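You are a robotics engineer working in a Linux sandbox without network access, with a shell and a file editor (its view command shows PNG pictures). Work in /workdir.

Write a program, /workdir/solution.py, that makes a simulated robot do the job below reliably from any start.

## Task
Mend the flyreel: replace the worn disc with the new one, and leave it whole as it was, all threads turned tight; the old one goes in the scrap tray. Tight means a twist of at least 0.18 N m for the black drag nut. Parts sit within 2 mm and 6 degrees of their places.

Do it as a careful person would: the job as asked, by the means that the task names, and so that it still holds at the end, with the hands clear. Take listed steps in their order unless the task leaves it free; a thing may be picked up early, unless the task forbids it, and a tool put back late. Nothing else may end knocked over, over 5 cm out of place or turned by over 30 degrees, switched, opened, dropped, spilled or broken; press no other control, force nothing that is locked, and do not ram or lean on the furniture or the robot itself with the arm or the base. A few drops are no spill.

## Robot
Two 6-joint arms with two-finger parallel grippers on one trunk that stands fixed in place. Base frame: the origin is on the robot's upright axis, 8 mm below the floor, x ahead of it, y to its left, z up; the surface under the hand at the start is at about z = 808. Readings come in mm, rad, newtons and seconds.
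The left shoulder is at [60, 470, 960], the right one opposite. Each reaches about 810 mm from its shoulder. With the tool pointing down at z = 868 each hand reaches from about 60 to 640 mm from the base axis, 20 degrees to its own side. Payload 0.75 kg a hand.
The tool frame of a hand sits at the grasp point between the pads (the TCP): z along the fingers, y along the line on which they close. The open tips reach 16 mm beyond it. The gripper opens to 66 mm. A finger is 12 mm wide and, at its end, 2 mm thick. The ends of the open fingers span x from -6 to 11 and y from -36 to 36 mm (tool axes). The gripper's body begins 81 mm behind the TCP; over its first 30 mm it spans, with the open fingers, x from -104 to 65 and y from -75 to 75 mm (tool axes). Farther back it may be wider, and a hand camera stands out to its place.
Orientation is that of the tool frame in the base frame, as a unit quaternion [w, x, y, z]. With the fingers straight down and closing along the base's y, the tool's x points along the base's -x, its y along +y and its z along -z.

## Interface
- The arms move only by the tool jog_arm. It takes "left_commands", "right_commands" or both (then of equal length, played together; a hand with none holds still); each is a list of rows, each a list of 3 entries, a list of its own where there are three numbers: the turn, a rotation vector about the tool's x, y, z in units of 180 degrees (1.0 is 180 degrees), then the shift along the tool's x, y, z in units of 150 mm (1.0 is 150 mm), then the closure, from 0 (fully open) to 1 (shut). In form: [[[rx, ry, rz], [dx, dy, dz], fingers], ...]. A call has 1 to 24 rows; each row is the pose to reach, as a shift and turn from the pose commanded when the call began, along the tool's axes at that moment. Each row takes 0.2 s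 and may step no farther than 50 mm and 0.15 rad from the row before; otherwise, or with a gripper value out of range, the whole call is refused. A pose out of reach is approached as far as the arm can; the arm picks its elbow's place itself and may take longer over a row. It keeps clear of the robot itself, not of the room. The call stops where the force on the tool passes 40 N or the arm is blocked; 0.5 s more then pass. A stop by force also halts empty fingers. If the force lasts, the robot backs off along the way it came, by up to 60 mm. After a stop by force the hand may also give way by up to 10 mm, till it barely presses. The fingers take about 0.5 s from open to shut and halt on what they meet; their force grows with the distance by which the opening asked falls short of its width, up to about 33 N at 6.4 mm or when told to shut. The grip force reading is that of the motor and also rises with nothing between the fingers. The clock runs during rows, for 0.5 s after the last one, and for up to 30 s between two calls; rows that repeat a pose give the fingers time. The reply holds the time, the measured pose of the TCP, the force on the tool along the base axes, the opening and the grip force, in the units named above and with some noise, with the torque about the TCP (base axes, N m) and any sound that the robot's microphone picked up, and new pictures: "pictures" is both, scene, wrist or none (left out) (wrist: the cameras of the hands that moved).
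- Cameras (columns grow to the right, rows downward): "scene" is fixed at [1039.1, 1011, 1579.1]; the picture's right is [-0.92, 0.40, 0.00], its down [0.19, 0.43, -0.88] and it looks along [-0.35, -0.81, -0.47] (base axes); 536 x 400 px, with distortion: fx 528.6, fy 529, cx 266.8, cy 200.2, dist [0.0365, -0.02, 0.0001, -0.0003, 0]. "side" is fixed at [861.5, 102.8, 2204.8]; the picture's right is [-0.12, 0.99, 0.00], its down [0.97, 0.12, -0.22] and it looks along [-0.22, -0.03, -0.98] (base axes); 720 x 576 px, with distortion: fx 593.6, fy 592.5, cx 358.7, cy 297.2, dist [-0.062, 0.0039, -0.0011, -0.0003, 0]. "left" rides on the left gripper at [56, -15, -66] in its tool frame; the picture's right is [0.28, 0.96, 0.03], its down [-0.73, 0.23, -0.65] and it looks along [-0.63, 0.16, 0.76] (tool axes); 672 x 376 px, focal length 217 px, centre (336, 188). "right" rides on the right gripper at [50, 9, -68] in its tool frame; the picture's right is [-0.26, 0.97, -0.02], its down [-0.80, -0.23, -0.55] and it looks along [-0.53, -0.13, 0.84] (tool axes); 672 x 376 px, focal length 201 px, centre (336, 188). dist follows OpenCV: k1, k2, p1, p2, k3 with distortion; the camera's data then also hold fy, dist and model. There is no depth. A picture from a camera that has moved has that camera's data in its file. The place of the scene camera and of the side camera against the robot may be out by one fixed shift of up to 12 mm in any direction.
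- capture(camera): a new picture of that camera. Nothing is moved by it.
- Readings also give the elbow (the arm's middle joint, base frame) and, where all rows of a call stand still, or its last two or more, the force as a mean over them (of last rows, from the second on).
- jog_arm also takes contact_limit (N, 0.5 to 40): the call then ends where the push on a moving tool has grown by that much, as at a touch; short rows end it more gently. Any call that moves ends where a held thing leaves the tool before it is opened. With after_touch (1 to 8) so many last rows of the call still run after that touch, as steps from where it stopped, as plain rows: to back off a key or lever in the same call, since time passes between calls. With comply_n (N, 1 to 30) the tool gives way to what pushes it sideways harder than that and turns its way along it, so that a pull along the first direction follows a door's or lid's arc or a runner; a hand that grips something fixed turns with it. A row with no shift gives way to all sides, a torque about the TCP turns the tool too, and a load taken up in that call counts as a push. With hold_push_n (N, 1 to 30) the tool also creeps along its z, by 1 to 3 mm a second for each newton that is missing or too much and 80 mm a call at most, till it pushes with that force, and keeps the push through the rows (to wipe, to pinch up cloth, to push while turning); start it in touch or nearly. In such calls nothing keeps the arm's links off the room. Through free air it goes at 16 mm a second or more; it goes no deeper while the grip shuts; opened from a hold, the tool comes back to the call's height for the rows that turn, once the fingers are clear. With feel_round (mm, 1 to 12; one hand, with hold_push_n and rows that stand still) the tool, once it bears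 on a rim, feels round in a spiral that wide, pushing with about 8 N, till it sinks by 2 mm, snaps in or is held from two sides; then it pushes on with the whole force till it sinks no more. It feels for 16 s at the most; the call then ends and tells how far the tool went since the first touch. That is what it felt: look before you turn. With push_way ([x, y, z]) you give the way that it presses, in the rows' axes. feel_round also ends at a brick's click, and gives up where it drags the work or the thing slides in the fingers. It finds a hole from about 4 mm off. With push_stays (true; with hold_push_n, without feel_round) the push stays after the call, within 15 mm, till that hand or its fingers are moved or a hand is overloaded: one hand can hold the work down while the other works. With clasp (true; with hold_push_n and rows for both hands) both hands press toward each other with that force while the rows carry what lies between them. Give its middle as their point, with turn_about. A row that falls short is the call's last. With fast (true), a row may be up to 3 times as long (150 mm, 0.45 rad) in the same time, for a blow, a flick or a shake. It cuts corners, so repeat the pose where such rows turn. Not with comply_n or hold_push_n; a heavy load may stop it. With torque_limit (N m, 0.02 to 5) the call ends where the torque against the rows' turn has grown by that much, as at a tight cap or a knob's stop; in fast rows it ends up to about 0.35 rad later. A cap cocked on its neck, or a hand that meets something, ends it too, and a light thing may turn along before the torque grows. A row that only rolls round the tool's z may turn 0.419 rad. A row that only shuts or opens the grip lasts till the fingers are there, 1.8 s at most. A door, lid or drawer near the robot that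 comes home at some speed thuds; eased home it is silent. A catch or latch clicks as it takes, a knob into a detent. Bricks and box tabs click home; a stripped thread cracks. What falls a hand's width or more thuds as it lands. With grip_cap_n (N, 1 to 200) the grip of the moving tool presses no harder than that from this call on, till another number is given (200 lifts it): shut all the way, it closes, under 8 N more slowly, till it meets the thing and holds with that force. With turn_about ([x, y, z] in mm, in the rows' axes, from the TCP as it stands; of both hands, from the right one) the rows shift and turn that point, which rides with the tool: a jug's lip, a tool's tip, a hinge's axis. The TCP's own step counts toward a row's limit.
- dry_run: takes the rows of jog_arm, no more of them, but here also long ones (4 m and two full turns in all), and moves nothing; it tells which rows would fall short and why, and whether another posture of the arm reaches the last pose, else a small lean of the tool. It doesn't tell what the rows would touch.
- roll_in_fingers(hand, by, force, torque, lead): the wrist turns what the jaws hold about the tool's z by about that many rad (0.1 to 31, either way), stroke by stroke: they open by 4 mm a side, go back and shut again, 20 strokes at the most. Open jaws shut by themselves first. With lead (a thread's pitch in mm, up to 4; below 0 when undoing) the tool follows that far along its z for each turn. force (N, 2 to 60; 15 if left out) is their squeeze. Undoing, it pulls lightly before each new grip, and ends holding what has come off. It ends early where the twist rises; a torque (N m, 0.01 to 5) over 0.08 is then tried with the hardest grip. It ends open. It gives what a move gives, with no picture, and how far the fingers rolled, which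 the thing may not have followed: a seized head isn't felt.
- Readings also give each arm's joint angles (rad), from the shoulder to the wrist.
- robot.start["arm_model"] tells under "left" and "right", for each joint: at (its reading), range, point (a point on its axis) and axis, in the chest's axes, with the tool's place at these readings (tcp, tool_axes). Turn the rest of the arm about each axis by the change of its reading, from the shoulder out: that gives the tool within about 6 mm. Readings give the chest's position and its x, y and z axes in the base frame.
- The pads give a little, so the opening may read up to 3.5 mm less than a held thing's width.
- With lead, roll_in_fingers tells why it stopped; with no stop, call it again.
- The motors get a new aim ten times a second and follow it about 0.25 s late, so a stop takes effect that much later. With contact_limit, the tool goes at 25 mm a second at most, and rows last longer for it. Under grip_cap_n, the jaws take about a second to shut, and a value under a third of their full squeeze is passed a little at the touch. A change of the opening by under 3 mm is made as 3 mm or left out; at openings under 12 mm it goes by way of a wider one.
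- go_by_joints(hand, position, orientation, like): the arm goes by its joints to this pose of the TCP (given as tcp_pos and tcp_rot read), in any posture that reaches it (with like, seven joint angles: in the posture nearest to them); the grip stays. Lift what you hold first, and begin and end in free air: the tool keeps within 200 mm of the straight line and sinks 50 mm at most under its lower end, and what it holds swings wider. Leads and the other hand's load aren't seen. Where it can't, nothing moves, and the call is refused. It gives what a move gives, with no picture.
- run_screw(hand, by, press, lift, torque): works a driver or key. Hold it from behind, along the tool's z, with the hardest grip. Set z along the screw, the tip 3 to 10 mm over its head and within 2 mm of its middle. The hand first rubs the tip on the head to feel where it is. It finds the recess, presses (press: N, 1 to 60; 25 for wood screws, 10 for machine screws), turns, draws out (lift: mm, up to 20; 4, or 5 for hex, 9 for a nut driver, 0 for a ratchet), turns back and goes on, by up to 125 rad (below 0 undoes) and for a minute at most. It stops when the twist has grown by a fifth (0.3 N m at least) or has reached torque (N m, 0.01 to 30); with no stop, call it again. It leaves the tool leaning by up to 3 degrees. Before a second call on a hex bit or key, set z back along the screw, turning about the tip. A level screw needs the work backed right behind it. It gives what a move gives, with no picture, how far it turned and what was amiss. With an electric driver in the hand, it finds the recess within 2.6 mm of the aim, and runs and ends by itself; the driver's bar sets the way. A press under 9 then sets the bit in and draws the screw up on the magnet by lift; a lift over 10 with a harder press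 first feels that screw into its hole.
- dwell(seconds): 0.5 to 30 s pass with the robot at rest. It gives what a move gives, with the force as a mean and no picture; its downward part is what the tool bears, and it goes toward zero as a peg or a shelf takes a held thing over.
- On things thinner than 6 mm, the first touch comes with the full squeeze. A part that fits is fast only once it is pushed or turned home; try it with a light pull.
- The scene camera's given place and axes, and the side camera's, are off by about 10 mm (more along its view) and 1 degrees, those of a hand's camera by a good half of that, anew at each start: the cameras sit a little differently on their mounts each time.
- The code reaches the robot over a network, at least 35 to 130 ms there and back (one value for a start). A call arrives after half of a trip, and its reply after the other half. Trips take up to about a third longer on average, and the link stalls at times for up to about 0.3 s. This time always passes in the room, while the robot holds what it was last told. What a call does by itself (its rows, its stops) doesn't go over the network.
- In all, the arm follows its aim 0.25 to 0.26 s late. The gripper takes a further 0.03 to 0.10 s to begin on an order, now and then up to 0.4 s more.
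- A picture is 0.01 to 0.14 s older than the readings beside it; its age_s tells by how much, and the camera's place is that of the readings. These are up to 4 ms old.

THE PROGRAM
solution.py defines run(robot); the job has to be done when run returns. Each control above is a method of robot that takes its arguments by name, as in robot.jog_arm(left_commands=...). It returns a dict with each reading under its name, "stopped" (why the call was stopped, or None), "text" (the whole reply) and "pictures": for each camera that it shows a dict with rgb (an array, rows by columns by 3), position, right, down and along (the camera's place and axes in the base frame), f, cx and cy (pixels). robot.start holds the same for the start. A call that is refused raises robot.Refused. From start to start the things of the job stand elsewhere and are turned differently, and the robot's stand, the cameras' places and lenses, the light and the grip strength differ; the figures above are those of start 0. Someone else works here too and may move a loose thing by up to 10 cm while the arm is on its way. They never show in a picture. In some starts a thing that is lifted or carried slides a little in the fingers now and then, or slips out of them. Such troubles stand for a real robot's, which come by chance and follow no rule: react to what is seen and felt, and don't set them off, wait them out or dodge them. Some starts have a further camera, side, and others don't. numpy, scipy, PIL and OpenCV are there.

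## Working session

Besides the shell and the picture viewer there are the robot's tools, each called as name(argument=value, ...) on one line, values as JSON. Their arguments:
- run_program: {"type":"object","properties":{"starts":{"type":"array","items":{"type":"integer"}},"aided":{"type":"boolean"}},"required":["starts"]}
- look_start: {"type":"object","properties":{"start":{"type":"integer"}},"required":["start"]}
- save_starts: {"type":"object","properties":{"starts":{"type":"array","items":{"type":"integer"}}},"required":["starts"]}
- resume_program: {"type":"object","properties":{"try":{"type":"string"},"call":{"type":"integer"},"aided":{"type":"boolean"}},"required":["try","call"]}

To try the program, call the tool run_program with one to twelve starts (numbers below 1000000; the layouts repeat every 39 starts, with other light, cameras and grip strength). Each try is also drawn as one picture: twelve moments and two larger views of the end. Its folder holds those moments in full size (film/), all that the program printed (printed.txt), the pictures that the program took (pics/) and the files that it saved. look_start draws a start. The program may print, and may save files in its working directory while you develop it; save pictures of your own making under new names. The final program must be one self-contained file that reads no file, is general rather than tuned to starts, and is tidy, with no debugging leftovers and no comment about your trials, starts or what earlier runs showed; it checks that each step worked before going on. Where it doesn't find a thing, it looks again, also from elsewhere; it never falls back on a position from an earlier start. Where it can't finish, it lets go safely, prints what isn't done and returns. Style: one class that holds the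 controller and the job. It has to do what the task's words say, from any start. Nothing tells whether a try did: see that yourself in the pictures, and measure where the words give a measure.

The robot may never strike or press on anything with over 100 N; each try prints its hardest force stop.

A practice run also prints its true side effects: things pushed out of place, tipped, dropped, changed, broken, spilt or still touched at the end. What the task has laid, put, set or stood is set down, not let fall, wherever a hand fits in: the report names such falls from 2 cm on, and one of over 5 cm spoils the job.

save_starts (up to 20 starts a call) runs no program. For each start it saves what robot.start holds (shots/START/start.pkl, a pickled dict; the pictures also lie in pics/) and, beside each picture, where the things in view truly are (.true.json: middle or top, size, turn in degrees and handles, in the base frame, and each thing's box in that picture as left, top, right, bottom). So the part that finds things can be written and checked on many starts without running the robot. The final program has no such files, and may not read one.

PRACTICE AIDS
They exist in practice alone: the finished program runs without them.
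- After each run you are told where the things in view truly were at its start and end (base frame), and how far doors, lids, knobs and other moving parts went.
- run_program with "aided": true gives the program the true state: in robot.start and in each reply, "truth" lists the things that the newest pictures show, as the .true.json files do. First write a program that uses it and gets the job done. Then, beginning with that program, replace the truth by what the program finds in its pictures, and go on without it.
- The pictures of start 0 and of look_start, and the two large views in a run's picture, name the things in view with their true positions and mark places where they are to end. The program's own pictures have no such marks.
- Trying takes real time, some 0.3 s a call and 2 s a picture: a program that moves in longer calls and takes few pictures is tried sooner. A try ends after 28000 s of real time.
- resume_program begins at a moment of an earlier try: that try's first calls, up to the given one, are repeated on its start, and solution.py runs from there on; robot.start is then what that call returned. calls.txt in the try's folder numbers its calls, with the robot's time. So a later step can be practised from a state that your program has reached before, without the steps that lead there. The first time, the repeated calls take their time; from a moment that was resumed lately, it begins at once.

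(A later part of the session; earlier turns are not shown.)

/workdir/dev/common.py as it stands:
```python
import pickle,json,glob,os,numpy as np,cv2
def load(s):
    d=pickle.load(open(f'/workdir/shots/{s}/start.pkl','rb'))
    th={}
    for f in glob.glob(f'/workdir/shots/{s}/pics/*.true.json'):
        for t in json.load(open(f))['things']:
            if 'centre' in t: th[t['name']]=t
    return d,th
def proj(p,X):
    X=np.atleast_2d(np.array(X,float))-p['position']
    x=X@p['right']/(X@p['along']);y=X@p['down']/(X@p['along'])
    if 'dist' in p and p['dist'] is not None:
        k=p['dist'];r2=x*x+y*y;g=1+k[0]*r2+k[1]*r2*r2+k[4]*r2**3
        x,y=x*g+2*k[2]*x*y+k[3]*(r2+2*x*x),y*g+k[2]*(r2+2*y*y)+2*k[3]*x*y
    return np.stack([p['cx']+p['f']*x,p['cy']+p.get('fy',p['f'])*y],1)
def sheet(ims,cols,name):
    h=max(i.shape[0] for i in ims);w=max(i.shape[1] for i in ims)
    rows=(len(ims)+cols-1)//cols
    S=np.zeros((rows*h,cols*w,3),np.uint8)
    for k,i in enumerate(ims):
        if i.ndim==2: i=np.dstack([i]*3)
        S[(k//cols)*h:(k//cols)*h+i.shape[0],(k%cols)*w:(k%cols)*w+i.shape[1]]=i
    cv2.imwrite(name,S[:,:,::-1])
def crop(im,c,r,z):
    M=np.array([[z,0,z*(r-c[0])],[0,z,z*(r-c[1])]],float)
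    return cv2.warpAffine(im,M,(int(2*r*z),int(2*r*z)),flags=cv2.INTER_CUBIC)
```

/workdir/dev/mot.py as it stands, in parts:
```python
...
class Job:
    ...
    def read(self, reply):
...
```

run_program(starts=[2,8,16,17,23,25,28,36])

```text
start 2: the program ran to its end; ended at 18 s after 16 calls; force stops 0; side effects: none; picture: runs/021_start2/film.png
truly, at the start (base frame, mm): new disc middle [497.0, -141.0, 804.0], turned 103.0 degrees; gold fly spool middle [476.0, 91.0, 834.0], turned 2.0 degrees; black drag nut middle [476.0, 91.0, 861.0], turned -28.0 degrees; scrap tray top [432.0, 230.0, 799.0], turned -75.0 degrees; scrap tray middle [432.0, 230.0, 807.0], turned -75.0 degrees; fly reel frame middle [483.0, 91.0, 831.0], turned -178.0 degrees; pliers middle [622.0, 211.0, 803.0], turned -93.0 degrees; marker pen middle [583.0, -285.0, 805.0], turned -30.0 degrees
truly, at the end (base frame, mm): new disc middle [497.0, -141.0, 804.0], turned 103.0 degrees; gold fly spool middle [476.0, 91.0, 834.0], turned 2.0 degrees; black drag nut middle [476.0, 91.0, 861.0], turned -28.0 degrees; scrap tray top [432.0, 230.0, 799.0], turned -75.0 degrees; scrap tray middle [432.0, 230.0, 807.0], turned -75.0 degrees; marker pen middle [583.0, -285.0, 805.0], turned -30.0 degrees; fly reel frame middle [483.0, 91.0, 831.0], turned -178.0 degrees
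truly, parts that move: reel clicker button slides from 0 (shut) to 12 (open) mm: -0 at the start, -0 to -0 on the way, -0 at the end; power switch turns from 0 (shut) to 48 (open) degrees: -0 at the start, -0 to -0 on the way, -0 at the end

start 8: the program ran to its end; ended at 18 s after 16 calls; force stops 0; side effects: none; picture: runs/021_start8/film.png
truly, at the start (base frame, mm): new disc middle [390.0, -308.0, 800.0], turned -130.0 degrees; gold fly spool middle [447.0, -121.0, 830.0], turned -6.0 degrees; black drag nut middle [447.0, -121.0, 856.0], turned 174.0 degrees; scrap tray top [458.0, 31.0, 795.0], turned -88.0 degrees; scrap tray middle [458.0, 31.0, 803.0], turned -88.0 degrees; fly reel frame middle [455.0, -122.0, 827.0], turned 174.0 degrees; reel clicker button middle [709.0, -198.0, 1011.0], slid to -0.0 (shut 0.0, open 12.0); marker pen middle [500.0, -548.0, 800.0], turned -118.0 degrees; sponge middle [640.0, -247.0, 808.0]; pliers middle [601.0, -35.0, 798.0], turned -100.0 degrees; driver battery middle [673.0, -514.0, 822.0], turned -101.0 degrees; drive motor middle [810.0, -400.0, 999.0], slid to 0.0 (shut 0.0, open 30.0); wing reel clamp middle [789.0, -292.0, 891.0], turned to 0.0 degrees (shut 0.0, open 90.0); power switch middle [571.0, -678.0, 882.0], turned to -0.0 degrees (shut 0.0, open 48.0)
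truly, at the end (base frame, mm): new disc middle [390.0, -308.0, 800.0], turned -130.0 degrees; gold fly spool middle [447.0, -121.0, 830.0], turned -6.0 degrees; black drag nut middle [447.0, -121.0, 856.0], turned 174.0 degrees; scrap tray top [458.0, 31.0, 795.0], turned -88.0 degrees; fly reel frame middle [455.0, -122.0, 827.0], turned 174.0 degrees; marker pen middle [500.0, -548.0, 800.0], turned -118.0 degrees
truly, parts that move: reel clicker button slides from 0 (shut) to 12 (open) mm: -0 at the start, -0 to -0 on the way, -0 at the end; drive motor slides from 0 (shut) to 30 (open) mm: 0 at the start, 0 to 0 on the way, 0 at the end; wing reel clamp turns from 0 (shut) to 90 (open) degrees: 0 at the start, 0 to 0 on the way, 0 at the end; power switch turns from 0 (shut) to 48 (open) degrees: -0 at the start, -0 to -0 on the way, -0 at the end; reel spool turns from 0 (shut) to 360 (open) degrees: 0 at the start, 0 to 0 on the way, 0 at the end; star reel clamp turns from 0 (shut) to 90 (open) degrees: 0 at the start, 0 to 0 on the way, 0 at the end

start 16: the program ran to its end; ended at 17 s after 16 calls; force stops 0; side effects: none; picture: runs/021_start16/film.png
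truly, at the start (base frame, mm): new disc middle [387.0, -39.0, 800.0], turned 88.0 degrees; gold fly spool middle [399.0, 117.0, 829.0], turned 5.0 degrees; black drag nut middle [398.0, 117.0, 853.0], turned -175.0 degrees; scrap tray top [411.0, 275.0, 795.0], turned -81.0 degrees; fly reel frame middle [405.0, 118.0, 826.0], turned -175.0 degrees; scrap tray middle [411.0, 275.0, 803.0], turned -81.0 degrees; reel clicker button middle [667.0, 95.0, 1011.0], slid to -0.0 (shut 0.0, open 12.0); marker pen middle [506.0, -220.0, 801.0], turned -81.0 degrees; sponge middle [606.0, 9.0, 808.0]; pliers middle [567.0, 207.0, 800.0], turned -81.0 degrees
truly, at the end (base frame, mm): new disc middle [387.0, -39.0, 800.0], turned 88.0 degrees; gold fly spool middle [399.0, 117.0, 829.0], turned 5.0 degrees; black drag nut middle [398.0, 117.0, 853.0], turned -175.0 degrees; scrap tray top [411.0, 275.0, 795.0], turned -81.0 degrees; scrap tray middle [411.0, 275.0, 803.0], turned -81.0 degrees; fly reel frame middle [405.0, 118.0, 826.0], turned -175.0 degrees; marker pen middle [506.0, -220.0, 801.0], turned -81.0 degrees; power switch middle [631.0, -403.0, 882.0], turned to -0.0 degrees (shut 0.0, open 48.0); pliers middle [567.0, 207.0, 800.0], turned -81.0 degrees; take-up switch middle [637.0, -463.0, 882.0], turned to -0.0 degrees (shut 0.0, open 48.0)
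truly, parts that move: reel clicker button slides from 0 (shut) to 12 (open) mm: -0 at the start, -0 to -0 on the way, -0 at the end; take-up switch turns from 0 (shut) to 48 (open) degrees: -0 at the start, -0 to -0 on the way, -0 at the end; reel spool turns from 0 (shut) to 360 (open) degrees: 0 at the start, 0 to 0 on the way, 0 at the end; star reel clamp turns from 0 (shut) to 90 (open) degrees: 0 at the start, 0 to 0 on the way, 0 at the end; wing reel clamp turns from 0 (shut) to 90 (open) degrees: 0 at the start, 0 to 0 on the way, 0 at the end; power switch turns from 0 (shut) to 48 (open) degrees: -0 at the start, -0 to -0 on the way, -0 at the end; drive motor slides from 0 (shut) to 30 (open) mm: 0 at the start, 0 to 0 on the way, 0 at the end

start 17: the program ran to its end; ended at 17 s after 16 calls; force stops 0; side effects: none; picture: runs/021_start17/film.png
truly, at the start (base frame, mm): new disc middle [513.0, -303.0, 808.0], turned -118.0 degrees; gold fly spool middle [435.0, -91.0, 839.0], turned -5.0 degrees; black drag nut middle [435.0, -91.0, 865.0], turned 126.0 degrees; scrap tray top [351.0, -199.0, 803.0], turned 80.0 degrees; fly reel frame middle [442.0, -91.0, 835.0], turned 175.0 degrees; scrap tray middle [351.0, -199.0, 811.0], turned 80.0 degrees; marker pen middle [476.0, -491.0, 808.0], turned -120.0 degrees; pliers middle [606.0, -27.0, 807.0], turned -90.0 degrees; reel clicker button middle [699.0, -160.0, 1019.0], slid to -0.0 (shut 0.0, open 12.0)
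truly, at the end (base frame, mm): new disc middle [513.0, -303.0, 808.0], turned -118.0 degrees; gold fly spool middle [435.0, -91.0, 839.0], turned -5.0 degrees; black drag nut middle [435.0, -91.0, 865.0], turned 126.0 degrees; scrap tray top [351.0, -199.0, 803.0], turned 80.0 degrees; scrap tray middle [351.0, -199.0, 811.0], turned 80.0 degrees; marker pen middle [476.0, -491.0, 808.0], turned -120.0 degrees; fly reel frame middle [442.0, -91.0, 835.0], turned 175.0 degrees
truly, parts that move: reel clicker button slides from 0 (shut) to 12 (open) mm: -0 at the start, -0 to -0 on the way, -0 at the end; reel spool turns from 0 (shut) to 360 (open) degrees: 0 at the start, 0 to 0 on the way, 0 at the end; wing reel clamp turns from 0 (shut) to 90 (open) degrees: 0 at the start, 0 to 0 on the way, 0 at the end; star reel clamp turns from 0 (shut) to 90 (open) degrees: 0 at the start, 0 to 0 on the way, 0 at the end

start 23: the program ran to its end; ended at 18 s after 16 calls; force stops 0; side effects: none; picture: runs/021_start23/film.png
truly, at the start (base frame, mm): new disc middle [330.0, -214.0, 806.0], turned -31.0 degrees; gold fly spool middle [402.0, -8.0, 837.0], turned -3.0 degrees; black drag nut middle [402.0, -8.0, 863.0], turned -136.0 degrees; scrap tray top [378.0, 136.0, 801.0], turned -49.0 degrees; scrap tray middle [378.0, 136.0, 809.0], turned -49.0 degrees; fly reel frame middle [409.0, -8.0, 833.0], turned 177.0 degrees; marker pen middle [496.0, -352.0, 806.0], turned -106.0 degrees; sponge middle [568.0, -127.0, 814.0]; pliers middle [554.0, 74.0, 805.0], turned -103.0 degrees; reel clicker button middle [668.0, -67.0, 1017.0], slid to -0.0 (shut 0.0, open 12.0); driver battery middle [652.0, -385.0, 828.0], turned -98.0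 degrees; wing reel clamp middle [753.0, -156.0, 897.0], turned to 0.0 degrees (shut 0.0, open 90.0); power switch middle [561.0, -555.0, 888.0], turned to -0.0 degrees (shut 0.0, open 48.0); drive motor middle [782.0, -263.0, 1005.0], slid to 0.0 (shut 0.0, open 30.0); reel spool middle [765.0, -72.0, 974.0], turned to 0.0 degrees (shut 0.0, open 360.0); big game fishing reel middle [782.0, -72.0, 973.0], turned -93.0 degrees
truly, at the end (base frame, mm): new disc middle [330.0, -214.0, 806.0], turned -31.0 degrees; gold fly spool middle [402.0, -8.0, 837.0], turned -3.0 degrees; black drag nut middle [402.0, -8.0, 863.0], turned -136.0 degrees; scrap tray top [378.0, 136.0, 801.0], turned -49.0 degrees; marker pen middle [496.0, -352.0, 806.0], turned -106.0 degrees; scrap tray middle [378.0, 136.0, 809.0], turned -49.0 degrees; power switch middle [561.0, -555.0, 888.0], turned to -0.0 degrees (shut 0.0, open 48.0); take-up switch middle [558.0, -615.0, 888.0], turned to -0.0 degrees (shut 0.0, open 48.0)
truly, parts that move: reel clicker button slides from 0 (shut) to 12 (open) mm: -0 at the start, -0 to -0 on the way, -0 at the end; wing reel clamp turns from 0 (shut) to 90 (open) degrees: 0 at the start, 0 to 0 on the way, 0 at the end; power switch turns from 0 (shut) to 48 (open) degrees: -0 at the start, -0 to -0 on the way, -0 at the end; drive motor slides from 0 (shut) to 30 (open) mm: 0 at the start, 0 to 0 on the way, 0 at the end; reel spool turns from 0 (shut) to 360 (open) degrees: 0 at the start, 0 to 0 on the way, 0 at the end; star reel clamp turns from 0 (shut) to 90 (open) degrees: 0 at the start, 0 to 0 on the way, 0 at the end; take-up switch turns from 0 (shut) to 48 (open) degrees: -0 at the start, -0 to -0 on the way, -0 at the end

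start 25: the program ran to its end; ended at 18 s after 16 calls; force stops 0; side effects: none; picture: runs/021_start25/film.png
truly, at the start (base frame, mm): new disc middle [411.0, -97.0, 803.0], turned -60.0 degrees; gold fly spool middle [377.0, 46.0, 833.0], turned 1.0 degrees; black drag nut middle [377.0, 46.0, 860.0], turned 34.0 degrees; scrap tray top [296.0, 213.0, 799.0], turned -92.0 degrees; fly reel frame middle [384.0, 47.0, 830.0], turned -179.0 degrees; scrap tray middle [296.0, 213.0, 807.0], turned -92.0 degrees; sponge middle [571.0, -76.0, 812.0]; reel clicker button middle [647.0, 3.0, 1015.0], slid to -0.0 (shut 0.0, open 12.0); marker pen middle [464.0, -332.0, 804.0], turned -82.0 degrees; pliers middle [560.0, 139.0, 802.0], turned -72.0 degrees; driver battery middle [649.0, -315.0, 826.0], turned -94.0 degrees; wing reel clamp middle [737.0, -80.0, 895.0], turned to 0.0 degrees (shut 0.0, open 90.0); reel spool middle [744.0, 5.0, 972.0], turned to 0.0 degrees (shut 0.0, open 360.0); big game fishing reel middle [760.0, 5.0, 971.0], turned -89.0 degrees; drive motor middle [772.0, -185.0, 1003.0], slid to 0.0 (shut 0.0, open 30.0)
truly, at the end (base frame, mm): new disc middle [411.0, -97.0, 803.0], turned -60.0 degrees; gold fly spool middle [377.0, 46.0, 833.0], turned 1.0 degrees; black drag nut middle [377.0, 46.0, 860.0], turned 34.0 degrees; scrap tray top [296.0, 213.0, 799.0], turned -92.0 degrees; scrap tray middle [296.0, 213.0, 807.0], turned -92.0 degrees; marker pen middle [464.0, -332.0, 804.0], turned -82.0 degrees; power switch middle [569.0, -491.0, 885.0], turned to -0.0 degrees (shut 0.0, open 48.0); take-up switch middle [570.0, -551.0, 885.0], turned to -0.0 degrees (shut 0.0, open 48.0); fly reel frame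 middle [384.0, 47.0, 830.0], turned -179.0 degrees
truly, parts that move: reel clicker button slides from 0 (shut) to 12 (open) mm: -0 at the start, -0 to -0 on the way, -0 at the end; wing reel clamp turns from 0 (shut) to 90 (open) degrees: 0 at the start, 0 to 0 on the way, 0 at the end; reel spool turns from 0 (shut) to 360 (open) degrees: 0 at the start, 0 to 0 on the way, 0 at the end; drive motor slides from 0 (shut) to 30 (open) mm: 0 at the start, 0 to 0 on the way, 0 at the end; power switch turns from 0 (shut) to 48 (open) degrees: -0 at the start, -0 to -0 on the way, -0 at the end; take-up switch turns from 0 (shut) to 48 (open) degrees: -0 at the start, -0 to -0 on the way, -0 at the end; star reel clamp turns from 0 (shut) to 90 (open) degrees: 0 at the start, 0 to 0 on the way, 0 at the end

start 28: the program ran to its end; ended at 18 s after 16 calls; force stops 0; side effects: none; picture: runs/021_start28/film.png
truly, at the start (base frame, mm): new disc middle [338.0, -314.0, 807.0], turned 131.0 degrees; gold fly spool middle [430.0, -138.0, 836.0], turned -4.0 degrees; black drag nut middle [430.0, -138.0, 861.0], turned 176.0 degrees; scrap tray top [365.0, -9.0, 803.0], turned -79.0 degrees; scrap tray middle [365.0, -9.0, 810.0], turned -79.0 degrees; fly reel frame middle [437.0, -138.0, 833.0], turned 176.0 degrees; pliers middle [594.0, -64.0, 806.0], turned -85.0 degrees; sponge middle [598.0, -227.0, 815.0]; reel clicker button middle [694.0, -205.0, 1018.0], slid to -0.0 (shut 0.0, open 12.0)
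truly, at the end (base frame, mm): new disc middle [338.0, -314.0, 807.0], turned 131.0 degrees; gold fly spool middle [430.0, -138.0, 836.0], turned -4.0 degrees; black drag nut middle [430.0, -138.0, 861.0], turned 176.0 degrees; scrap tray top [365.0, -9.0, 803.0], turned -79.0 degrees; fly reel frame middle [437.0, -138.0, 833.0], turned 176.0 degrees; marker pen middle [495.0, -528.0, 808.0], turned -135.0 degrees
truly, parts that move: reel clicker button slides from 0 (shut) to 12 (open) mm: -0 at the start, -0 to -0 on the way, -0 at the end; reel spool turns from 0 (shut) to 360 (open) degrees: 0 at the start, 0 to 0 on the way, 0 at the end; star reel clamp turns from 0 (shut) to 90 (open) degrees: 0 at the start, 0 to 0 on the way, 0 at the end; wing reel clamp turns from 0 (shut) to 90 (open) degrees: 0 at the start, 0 to 0 on the way, 0 at the end

start 36: the program ran to its end; ended at 19 s after 16 calls; force stops 0; side effects: none; picture: runs/021_start36/film.png
truly, at the start (base frame, mm): new disc middle [533.0, -119.0, 813.0], turned 39.0 degrees; gold fly spool middle [482.0, 111.0, 842.0], turned 3.0 degrees; black drag nut middle [482.0, 111.0, 866.0], turned -30.0 degrees; scrap tray top [523.0, 255.0, 809.0], turned -92.0 degrees; fly reel frame middle [489.0, 112.0, 838.0], turned -177.0 degrees; scrap tray middle [523.0, 255.0, 816.0], turned -92.0 degrees; pliers middle [624.0, 207.0, 812.0], turned -108.0 degrees
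truly, at the end (base frame, mm): new disc middle [533.0, -119.0, 813.0], turned 39.0 degrees; gold fly spool middle [482.0, 111.0, 842.0], turned 3.0 degrees; black drag nut middle [482.0, 111.0, 866.0], turned -30.0 degrees; scrap tray top [523.0, 255.0, 809.0], turned -92.0 degrees; scrap tray middle [523.0, 255.0, 816.0], turned -92.0 degrees; fly reel frame middle [489.0, 112.0, 838.0], turned -177.0 degrees
truly, parts that move: reel clicker button slides from 0 (shut) to 12 (open) mm: -0 at the start, -0 to -0 on the way, -0 at the end; power switch turns from 0 (shut) to 48 (open) degrees: -0 at the start, -0 to -0 on the way, -0 at the end
```

```bash
cd /workdir; cat > dev/head.py <<'E'
"""Replace the worn drag disc of a fly reel.

Lengths are in mm, angles in rad, and poses are 4 x 4 matrices in the base frame.
A part's frame lies in the middle of its underside, with z along its bore.
Parts are found by fitting their outlines to the pictures of the hand cameras.
"""
from types import SimpleNamespace as Bag

import cv2
import numpy as np
from numpy.linalg import inv, norm
from scipy.optimize import least_squares
from scipy.spatial.transform import Rotation

UP = np.array([0.0, 0.0, 1.0])
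DOWN = np.diag([-1.0, 1.0, -1.0])  # tool axes with the fingers pointing down
JOINTS = [0, 1, 3, 4, 5, 6]  # the joint readings that move
TIP = 15.5  # from the TCP to the fingertips
CELL = 2.0  # the map of the bench: size of a cell, and the cells' x and y
MAP = np.stack(np.meshgrid(np.arange(120, 720, CELL), np.arange(-520, 520, CELL)), -1)


# ---------------------------------------------------------------- geometry

def rot(vector):
    return cv2.Rodrigues(np.asarray(vector, float))[0]


def frame(position=(0, 0, 0), axes=np.eye(3)):
    pose = np.eye(4)
    pose[:3, :3], pose[:3, 3] = axes, position
    return pose


def apply(pose, points):
    return np.asarray(points, float) @ pose[:3, :3].T + pose[:3, 3]


def step(motion):
    """The pose of a shift and a rotation vector."""
    return frame(motion[:3], rot(motion[3:]))


def twist(pose):
    """The shift and the rotation vector of a pose."""
    return np.r_[pose[:3, 3], Rotation.from_matrix(pose[:3, :3]).as_rotvec()]


def gap(start, end):
    """The shift and the turn from one pose to another, along the base axes."""
    return twist(frame(end[:3, 3] - start[:3, 3], end[:3, :3] @ start[:3, :3].T))


def raised(pose, height):
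    return frame(height * UP) @ pose


def bearing(vector):
    return np.arctan2(vector[1], vector[0])


def wrap(angle):
    return (angle + np.pi) % (2 * np.pi) - np.pi


def tilt(pose):
    return np.arccos(np.clip(pose[2, 2], -1, 1))


def square_axes(axes):
    return Rotation.from_matrix(np.array(axes).T).as_matrix()


def forward(arm, joints):
    """The tool's pose and the Jacobian at these joint angles."""
    pose, axes, points = np.eye(4), [], []
    for axis, point, angle in zip(arm.axes, arm.points, joints - arm.at):
        axes.append(pose[:3, :3] @ axis)
        points.append(apply(pose, point))
        turn = rot(axis * angle)
        pose = pose @ frame(point - turn @ point, turn)
    pose = pose @ arm.home
    return pose, np.vstack([np.cross(axes, pose[:3, 3] - points).T, np.transpose(axes)])


def inverse(arm, goal, joints, frozen=(), lever=200.0):
    """The joint angles that come nearest to a pose; a turn counts as at that lever."""
    joints, weight = np.array(joints, float), np.repeat([1.0, lever], 3)
    for _ in range(60):
        pose, jacobian = forward(arm, joints)
        jacobian = jacobian * weight[:, None]
        jacobian[:, list(frozen)] = 0
        change = np.linalg.solve(jacobian.T @ jacobian + np.eye(6), jacobian.T @ (weight * gap(pose, goal)))
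        joints += change * min(1, 0.3 / (np.abs(change).max() + 1e-12))
        joints[2] = max(joints[2], 0.25)
        if np.abs(change).max() < 1e-5:
            break
    return joints


# ---------------------------------------------------------------- shapes

def circle(radius, z, count, x=0.0, y=0.0):
    """Points of a level circle, each with its tangent."""
    angle = (np.arange(count) + 0.5) * 2 * np.pi / count
    cos, sin = np.cos(angle), np.sin(angle)
    return np.c_[x + radius * cos, y + radius * sin, np.full(count, z), -sin, cos, np.zeros(count)]


def segment(start, end, count):
    """Points of a straight edge, each with its tangent."""
    way = end - start
    return np.c_[start + way * (np.arange(count)[:, None] + 0.5) / count, np.tile(way / norm(way), (count, 1))]


def shape(curves, solids=(), scale=1.0, silhouette=False):
    """Edges, and the upright cylinders (x, y, radius, bottom, top) that may hide them."""
    edges = np.vstack(curves)
    edges[:, :3] *= scale
    return Bag(edges=edges, solids=scale * np.array(solids, float), silhouette=silhouette)


def spool_shape(scale):
    curves = [circle(45.3, 27.7, 90), circle(5.6, 46, 14, 37.6)]
    for k in range(24):
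        ring, hole = (25.67, 4.5) if k % 2 else (37.6, 3.55)
        if k % 12:
            curves.append(circle(hole, 27.7, 9, ring * np.cos(k * np.pi / 12), ring * np.sin(k * np.pi / 12)))
    return shape(curves, [(0, 0, 15.5, 27.7, 38.9), (0, 0, 13.3, 38.9, 58), (37.6, 0, 5.5, 27.7, 46)], scale)


def disc_shape(scale):
    return shape([circle(30.9, 3.5, 80), circle(16.1, 3.5, 40), circle(9.7, 16, 30)], [(0, 0, 9.8, 0, 16)], scale)


def nut_shape(scale):
    return shape([circle(12.92, 17.5, 70), circle(12.72, 6.3, 50)], [(0, 0, 12.6, 6.3, 17.5)], scale, True)


def housing_shape(scale):
    return shape([circle(49.1, 11, 100), circle(47.1, 11, 60), circle(2.07, 57.2, 12)], (), scale)


def finger_shape():
    curves = []
    for side in (-1, 1):
        near, far, outer = np.array([[7.9, 33, 15], [-1.4, 33, 15], [7.9, 35.6, 15]]) * [1, side, 1]
        curves += [segment(near, far, 12), segment(far, far + [-9.6, side * 2.45, -30], 24),
                   segment(outer, outer + [5.7, side * 9.6, -25], 24)]
    return shape(curves)


# ---------------------------------------------------------------- pictures

def make_view(picture):
    """A picture with its colours, the directions of its edges and its camera."""
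    lab = cv2.cvtColor(picture["rgb"].astype(np.float32) / 255, cv2.COLOR_RGB2Lab)
    soft = cv2.GaussianBlur(lab, (0, 0), 0.8)
    across, down = cv2.Sobel(soft, cv2.CV_32F, 1, 0) / 8, cv2.Sobel(soft, cv2.CV_32F, 0, 1) / 8
    grain = np.dstack([(down ** 2 - across ** 2).sum(2), -2 * (across * down).sum(2)])
    return Bag(rgb=picture["rgb"], lab=cv2.GaussianBlur(lab, (0, 0), 0.6),
               grain=grain / (norm(grain, axis=2, keepdims=True) + 9), clear=np.ones(lab.shape[:2], np.float32),
               focal=picture["f"], centre=np.array([picture["cx"], picture["cy"]]) - 0.5,
               pose=frame(picture["position"], square_axes([picture[k] for k in ("right", "down", "along")])))


def pixels(view, points):
    return view.centre + view.focal * points[..., :2] / np.maximum(points[..., 2:], 1)


def sample(image, places):
    places = places.astype(np.float32)
    return cv2.remap(image, places[..., 0], places[..., 1], cv2.INTER_LINEAR)


def mask_fingers(view, mount, width):
    """Mark the fingers and the picture's border as showing nothing."""
    hull = np.array([[-2, 0, 16], [8.5, 0, 16], [-2, 3.5, 16], [8.5, 3.5, 16], [-27, 5, -60], [26, 3, -60],
                     [-27, 48, -60], [26, 48, -60], [27, 75, -50], [0, 75, -80]]) + [0, width / 2, 0]
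    for side in (-1, 1):
        corners = pixels(view, apply(inv(mount), hull * [1, side, 1])).clip(-9000, 9000)
        cv2.fillConvexPoly(view.clear, cv2.convexHull(corners.round().astype(np.int32)), 0)
    view.clear = cv2.erode(view.clear, np.ones((7, 7)), borderType=cv2.BORDER_CONSTANT, borderValue=0)
    view.grain *= view.clear[..., None]


def facing(pose, form):
    """The edges of a shape, posed in the camera's frame, that it does not hide itself."""
    eye = inv(pose)[:3, 3]
    rays = form.edges[:, :3] - eye
    climb = np.where(np.abs(rays[:, 2]) < 1e-6, 1e-6, rays[:, 2])
    hidden = np.zeros(len(rays), bool)
    for x, y, radius, bottom, top in form.solids:
        span = np.outer([bottom + 0.05 - eye[2], top - 0.05 - eye[2]], 1 / climb)
        first, last = np.sort(span.clip(0, 2 if form.silhouette else 1), 0)
        origin = eye[:2] - [x, y]
        nearest = np.clip(-(rays[:, :2] @ origin) / ((rays[:, :2] ** 2).sum(1) + 1e-9), first, last)
        hidden |= (last > first) & (norm(origin + nearest[:, None] * rays[:, :2], axis=1) < radius - 0.02)
    return form.edges[~hidden]


def project(view, pose, edges):
    """Edge points in the camera's frame, their pixels and their tangents in the picture."""
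    points = apply(pose, edges[:, :3])
    places = pixels(view, points)
    tangents = pixels(view, points + 0.1 * edges[:, 3:] @ pose[:3, :3].T) - places
    return points, places, tangents / (norm(tangents, axis=1, keepdims=True) + 1e-9)


def doubled(tangents):
    """Directions with their angle doubled, so that their sign does not count."""
    return np.c_[tangents[:, 0] ** 2 - tangents[:, 1] ** 2, 2 * tangents[:, 0] * tangents[:, 1]]


def grid(reach, spacing, heights=(0,)):
    line = np.arange(-reach, reach + 0.01, spacing)
    return np.stack(np.meshgrid(line, line, heights), -1).reshape(-1, 3)


def search(view, pose, form, shifts, turns=((0, 0, 0),)):
    """Of these shifts and turns of a pose in the camera's frame, the one that lies best on edges."""
    grain, best = cv2.GaussianBlur(view.grain, (0, 0), 1.5), []
    for turn in turns:
        turned = frame(axes=rot(turn))
        edges = facing(pose @ turned, form)
        points, _, tangents = project(view, pose @ turned, edges)
        found = sample(grain, pixels(view, (points + (shifts @ pose[:3, :3].T)[:, None]).astype(np.float32)))
        score = found.reshape(len(shifts), -1) @ doubled(tangents).ravel() / len(edges)
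        best.append((score.max(), pose @ frame(shifts[score.argmax()]) @ turned))
    return max(best, key=lambda entry: entry[0])[1]


def refine(view, pose, form, doubt, expected=None):
    """Pull a shape onto the edges near it; doubt tells how far it may be from the expected pose."""
    expected = pose if expected is None else expected
    prior = np.diag(1 / np.square(doubt))
    for reach in (4, 3, 2, 2, 1.5, 1.5):
        edges = facing(pose, form)
        edges = edges[sample(view.clear, project(view, pose, edges)[1][None])[0] > 0.9]
        if len(edges) < 12:
            return Bag(pose=pose, share=0.0, seen=0.0)
        points, places, tangents = project(view, pose, edges)
        normals = np.c_[tangents[:, 1], -tangents[:, 0]]
        offsets = np.arange(-reach - 1, reach + 1.01, 0.25)
        colours = sample(view.lab, places[:, None] + normals[:, None] * offsets[:, None])
        jumps, offsets = norm(colours[:, 8:] - colours[:, :-8], axis=2), offsets[5:-5]
        peaks = jumps[:, 1:-1] * (jumps[:, 1:-1] >= jumps[:, 2:]) * (jumps[:, 1:-1] > jumps[:, :-2])
        pick = (peaks * np.exp(-0.5 * (offsets / reach) ** 2)).argmax(1)
        error = offsets[pick]
        grain = sample(view.grain, (places + normals * error[:, None])[None])[0]
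        usable = (peaks[np.arange(len(pick)), pick] > 6) & ((grain * doubled(tangents)).sum(1) > 0.7 * norm(grain, axis=1))
        slope = view.focal / points[:, 2:] * np.c_[normals, -(normals * points[:, :2]).sum(1) / points[:, 2]]
        slope = slope @ pose[:3, :3]
        jacobian, change = np.c_[slope, np.cross(edges[:, :3], slope)], np.zeros(6)
        back = prior @ twist(inv(pose) @ expected)
        for spread in reach / np.arange(1, 5):
            weight = usable / (1 + ((error - jacobian @ change) / spread) ** 2) ** 2 / max(spread, 0.5) ** 2
            information = jacobian.T @ (weight[:, None] * jacobian)
            change = np.linalg.solve(information + prior, jacobian.T @ (weight * error) + back)
        pose = pose @ step(change)
    matched = usable & (np.abs(error - jacobian @ change) < 0.8)
    return Bag(pose=pose, information=information, share=matched.mean(), seen=len(edges) / len(facing(pose, form)))


def top_view(views, height):
    """The colours of the map's cells at a height, each from the view that looks most steeply at it."""
    points = np.dstack([MAP, np.full(MAP.shape[:2], height)])
    colours, steepest = np.zeros(points.shape, np.float32), np.zeros(MAP.shape[:2])
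    for view in views:
        rays = apply(inv(view.pose), points)
        places = pixels(view, rays)
        steep = (view.pose[2, 3] - height) / norm(rays, axis=2) * (sample(view.clear, places) > 0.9)
        colours[steep > steepest] = sample(view.lab, places)[steep > steepest]
        steepest = np.maximum(steep, steepest)
    return colours, steepest > 0.4
E
cat > dev/t1.py <<'E'
import sys;sys.path.insert(0,'/workdir/dev')
from head import *
from common import *
def survey(s):
    l=pickle.load(open(f'/workdir/runs/021_start{s}/log.pkl','rb'));vs=[]
    for i,(n,k,r) in enumerate(l):
        if n=='capture':
            h=k['camera'];v=make_view(r['pictures'][h]);p=l[i-1][2];q=p[h+'_tcp_rot']
            mask_fingers(v,inv(frame(p[h+'_tcp_pos'],Rotation.from_quat(q[1:]+q[:1]).as_matrix()))@v.pose,66);vs.append(v)
    return vs
rgb=lambda lab:(cv2.cvtColor(lab,cv2.COLOR_Lab2RGB)*255).astype(np.uint8)
if __name__=='__main__':
    o=[];m=[]
    for s in (2,8,16,17,23,25,28,36):
        vs=survey(s);c,k=top_view(vs,load(s)[1]['new disc']['foot_top_z'][0]);o.append((rgb(c)*k[...,None]).transpose(1,0,2)[::-1,::-1])
        if s in(2,17): m+=[np.where(v.clear[...,None]>.5,v.rgb,v.rgb//2+[0,0,110]).astype(np.uint8) for v in (vs[1],vs[4])]
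    sheet(o,3,'v/a.png');sheet(m,2,'v/b.png')
E
python dev/t1.py
```

```text
(no output)
```

View /workdir/v/a.png

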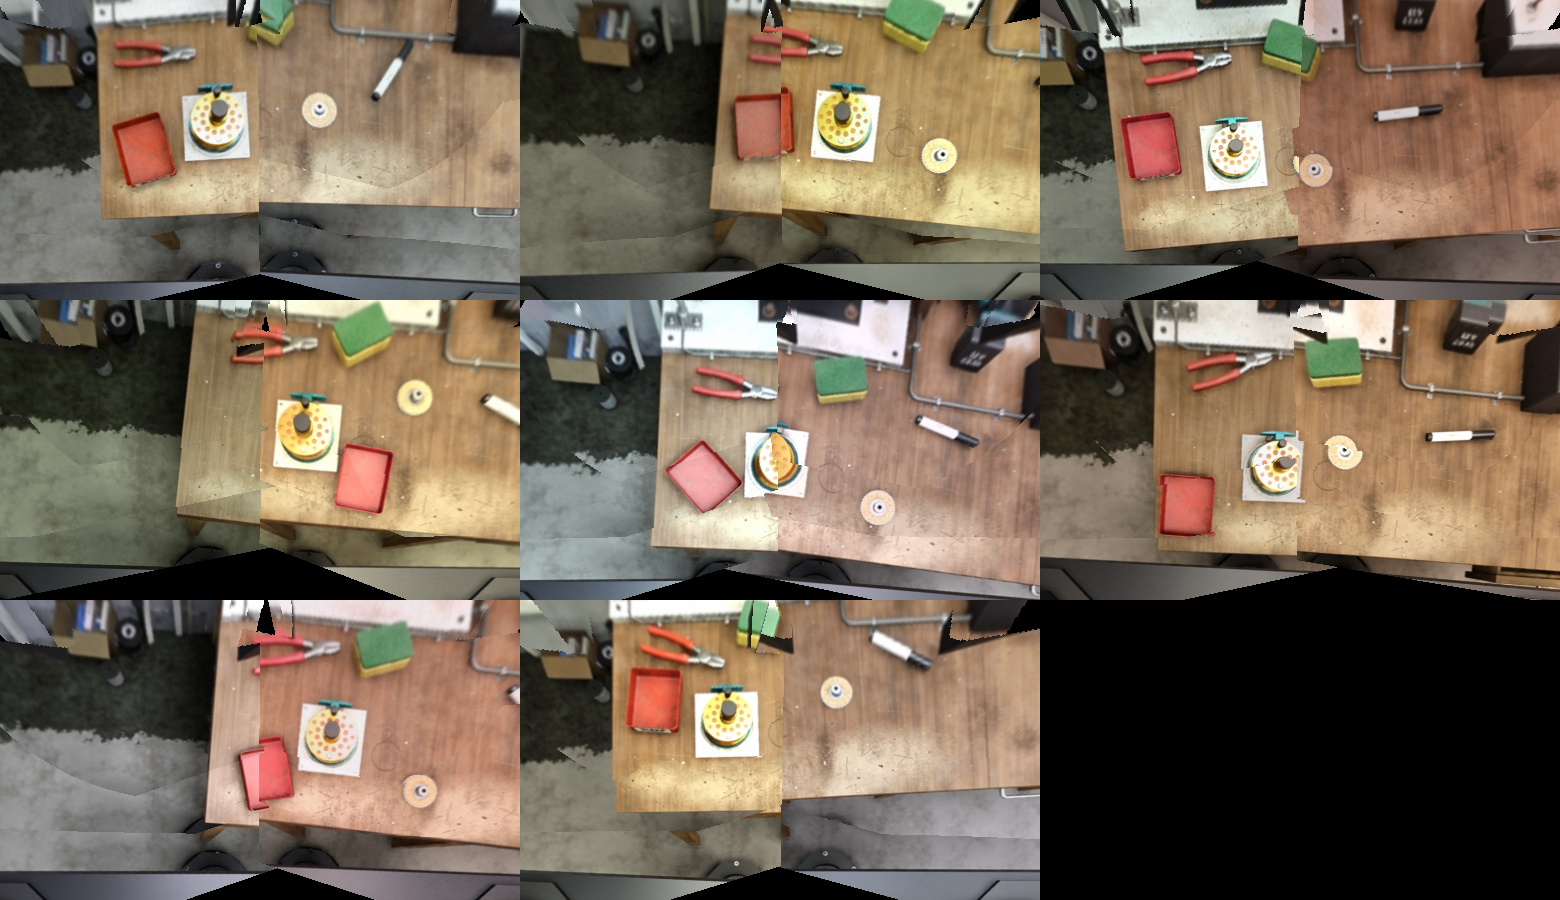

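View /workdir/v/b.png

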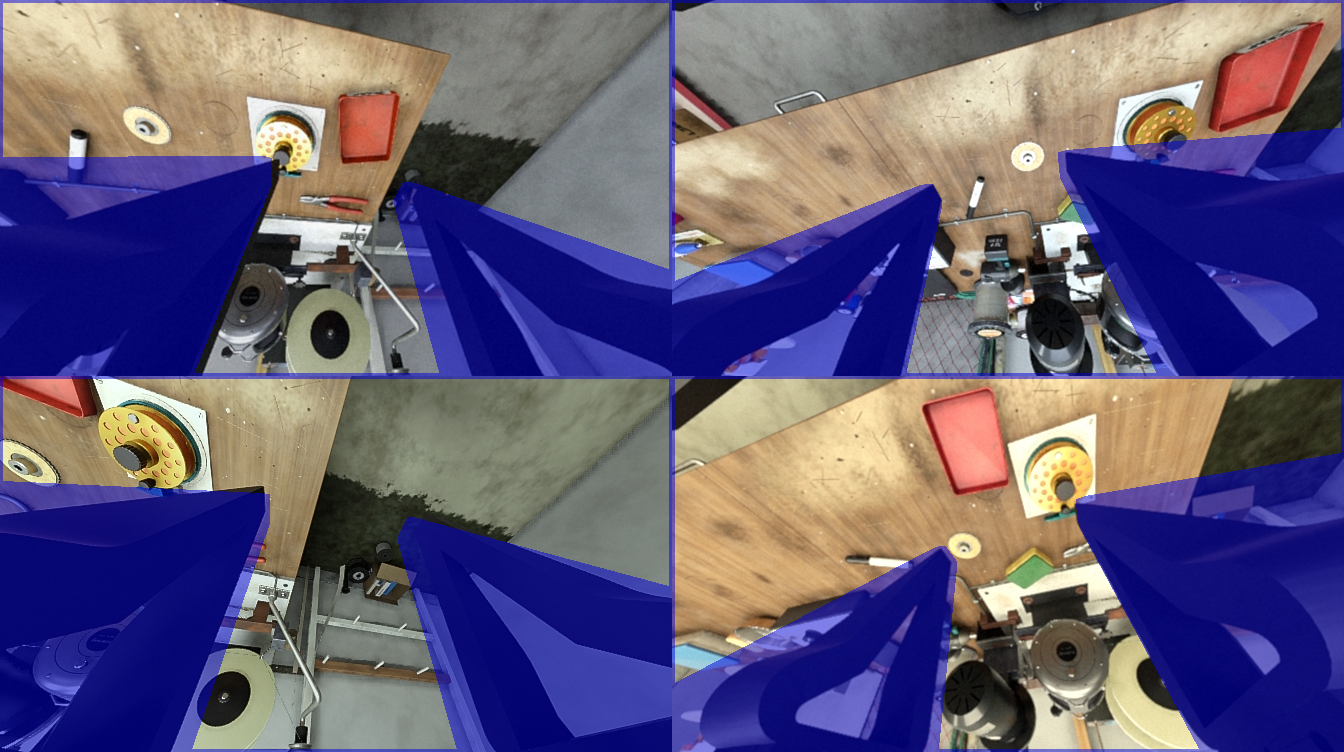

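```bash
cd /workdir; python - <<'E'
s=open('dev/head.py').read()
i=s.index("def top_view")
s=s[:i]+'''def top_view(view, height):
    """The colours of the map's cells at a height, and how steeply each is seen (0: not at all)."""
    rays = apply(inv(view.pose), np.dstack([MAP, np.full(MAP.shape[:2], height)]))
    places = pixels(view, rays)
    steep = (view.pose[2, 3] - height) / norm(rays, axis=2)
    return sample(view.lab, places), steep * (sample(view.clear, places) > 0.9) * (steep > 0.45)


def steepest(layers, otherwise):
    """Join the (values, steepness) maps of several views."""
    values, steep = np.array(layers).swapaxes(0, 1)
    return np.where(steep.max(0) > 0, np.take_along_axis(values, steep.argmax(0)[None], 0)[0], otherwise)


def round_things(view, height, radii, count):
    """The places where a view shows concentric level circles best."""
    colours, steep = top_view(view, height)
    grain = edge_grain(colours) * (steep > 0)[..., None]
    x, y = CELL * np.mgrid[-28:29, -28:29][::-1]
    rings = sum(np.exp(-0.5 * ((np.hypot(x, y) - radius) / 1.8) ** 2) for radius in radii)
    angle = 2 * np.arctan2(y, x)
    score = -sum(cv2.filter2D(grain[..., k], -1, rings * wave(angle) / rings.sum()) for k, wave in enumerate((np.cos, np.sin)))
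    peaks = np.where(score == cv2.dilate(score, np.ones((15, 15))), score, 0).ravel()
    return [MAP.reshape(-1, 2)[k] for k in np.argsort(-peaks)[:count] if peaks[k] > 0.1]


def rough_cells(views, height):
    """The map's cells that are unseen or show the border of something."""
    layers = []
    for view in views:
        colours, steep = top_view(view, height)
        plain = cv2.medianBlur((colours * [1.5, 2, 2] + [0, 100, 80]).clip(0, 255).astype(np.uint8), 7)
        spread = cv2.morphologyEx(plain, cv2.MORPH_GRADIENT, np.ones((5, 5))).astype(float)
        layers.append((norm(spread, axis=2), cv2.erode(steep, np.ones((9, 9)))))
    return steepest(layers, 255)


def match_tray(views, height):
    """The pose of the red tray, how much of it the views show, and how well they agree with it."""
    layers = []
    for view in views:
        colours, steep = top_view(view, height + TRAY[2])
        layers.append((colours[..., 1] - 0.3 * colours[..., 2], steep))
    return steepest(layers, np.nan)
'''
s=s.replace('''def make_view(picture):''','''def edge_grain(lab):
    """The direction along the edge at each pixel, its angle doubled; short where there is no edge."""
    soft = cv2.GaussianBlur(lab, (0, 0), 0.8)
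    across, down = cv2.Sobel(soft, cv2.CV_32F, 1, 0) / 8, cv2.Sobel(soft, cv2.CV_32F, 0, 1) / 8
    grain = np.dstack([(down ** 2 - across ** 2).sum(2), -2 * (across * down).sum(2)])
    return grain / (norm(grain, axis=2, keepdims=True) + 9)


def make_view(picture):''')
a=s.index("    soft = cv2.GaussianBlur(lab, (0, 0), 0.8)",s.index("def make_view"));b=s.index("    return Bag(rgb")
s=s[:a]+s[b:]
s=s.replace("grain=grain / (norm(grain, axis=2, keepdims=True) + 9), clear","grain=edge_grain(lab), clear")
s=s.replace("CELL = 2.0","TRAY = (96, 120, 23)  # the scrap tray's width, length and height\nCELL = 2.0")
open('dev/head.py','w').write(s)
E
cat > dev/t2.py <<'E'
from t1 import *
import time
np.set_printoptions(suppress=True,precision=2,linewidth=200)
o=[];m=[]
for s in (2,8,16,17,23,25,28,36):
    vs=survey(s);t=load(s)[1];z=t['new disc']['foot_top_z'][0]
    T=lambda a:a.T[::-1,::-1][:,100:440]
    o.append(T(np.clip(rough_cells(vs,z)*6,0,255).astype(np.uint8)));o[-1]=np.dstack([o[-1]*(o[-1]<120),o[-1],o[-1]])
    r=match_tray(vs,z);m.append(cv2.applyColorMap(T(np.clip(np.nan_to_num(r)*4+40,0,255).astype(np.uint8)),cv2.COLORMAP_JET)[...,::-1])
    for name,h,radii,form in (('gold fly spool',(15,27.7),[46],spool_shape(1.02)),('new disc',(0,3.5),[33,16.4],disc_shape(1.02))):
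        out=[];t0=time.time()
        for v in vs:
            for p in round_things(v,800+sum(h),radii,3):
                C=inv(v.pose)@frame([*p,800+h[0]]);C=search(v,C,form,grid(6,1.5,(-10,-5,0,5,10)),[(0,0,a) for a in np.radians(range(-15,15,5))] if h[0] else [(0,0,0)])
                f=refine(v,C,form,[10,10,10,.03,.03,.1]);out.append((round(float(f.share*min(1,f.seen/.8)),2),int(norm((v.pose@f.pose)[:2,3]-t[name]['centre'][:2]))))
        out.sort(reverse=True);print(s,name,[a for a in out if a[1]<35][:4],'false',[a for a in out if a[1]>=35][:3],'%.1f'%(time.time()-t0))
sheet(o+m,4,'v/a.png')
E
python dev/t2.py
```

```text
2 gold fly spool [(0.91, 13), (0.87, 14), (0.52, 19), (0.32, 5)] false [(0.18, 208), (0.17, 493), (0.15, 133)] 0.8
2 new disc [(0.92, 21), (0.84, 20), (0.8, 23), (0.77, 19)] false [(0.36, 229), (0.35, 236), (0.31, 230)] 0.4
8 gold fly spool [(0.9, 17), (0.9, 15), (0.77, 16), (0.71, 13)] false [(0.29, 38), (0.21, 216), (0.21, 215)] 0.9
8 new disc [(0.86, 8), (0.8, 11), (0.72, 28), (0.42, 9)] false [(0.36, 205), (0.36, 193), (0.34, 612)] 0.4
16 gold fly spool [(0.87, 20), (0.74, 15), (0.29, 19), (0.22, 20)] false [(0.2, 191), (0.19, 473), (0.18, 202)] 0.8
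16 new disc [(0.81, 19), (0.76, 12)] false [(0.4, 327), (0.37, 490), (0.36, 506)] 0.3
17 gold fly spool [(0.91, 16), (0.8, 7), (0.75, 7)] false [(0.23, 199), (0.22, 489), (0.22, 307)] 0.8
17 new disc [(0.81, 7), (0.75, 7), (0.68, 6), (0.67, 14)] false [(0.41, 613), (0.39, 591), (0.37, 214)] 0.3
23 gold fly spool [(0.92, 25), (0.86, 12)] false [(0.23, 40), (0.18, 181), (0.18, 179)] 0.8
23 new disc [] false [(0.87, 40), (0.73, 35), (0.72, 42)] 0.4
25 gold fly spool [(0.94, 3), (0.84, 15), (0.61, 5)] false [(0.21, 221), (0.18, 231), (0.17, 613)] 0.8
25 new disc [(0.89, 11), (0.82, 17), (0.8, 6), (0.6, 10)] false [(0.43, 201), (0.42, 498), (0.4, 490)] 0.4
28 gold fly spool [(0.88, 9), (0.87, 12), (0.78, 7), (0.65, 17)] false [(0.22, 176), (0.18, 176), (0.18, 164)] 0.8
28 new disc [(0.93, 6), (0.84, 2), (0.8, 7), (0.61, 2)] false [(0.47, 623), (0.38, 652), (0.38, 205)] 0.4
36 gold fly spool [(0.9, 9), (0.82, 16), (0.81, 14), (0.68, 13)] false [(0.2, 286), (0.19, 103), (0.18, 105)] 0.8
36 new disc [(0.94, 4), (0.94, 4), (0.74, 7), (0.73, 23)] false [(0.36, 307), (0.34, 228), (0.34, 221)] 0.4
```

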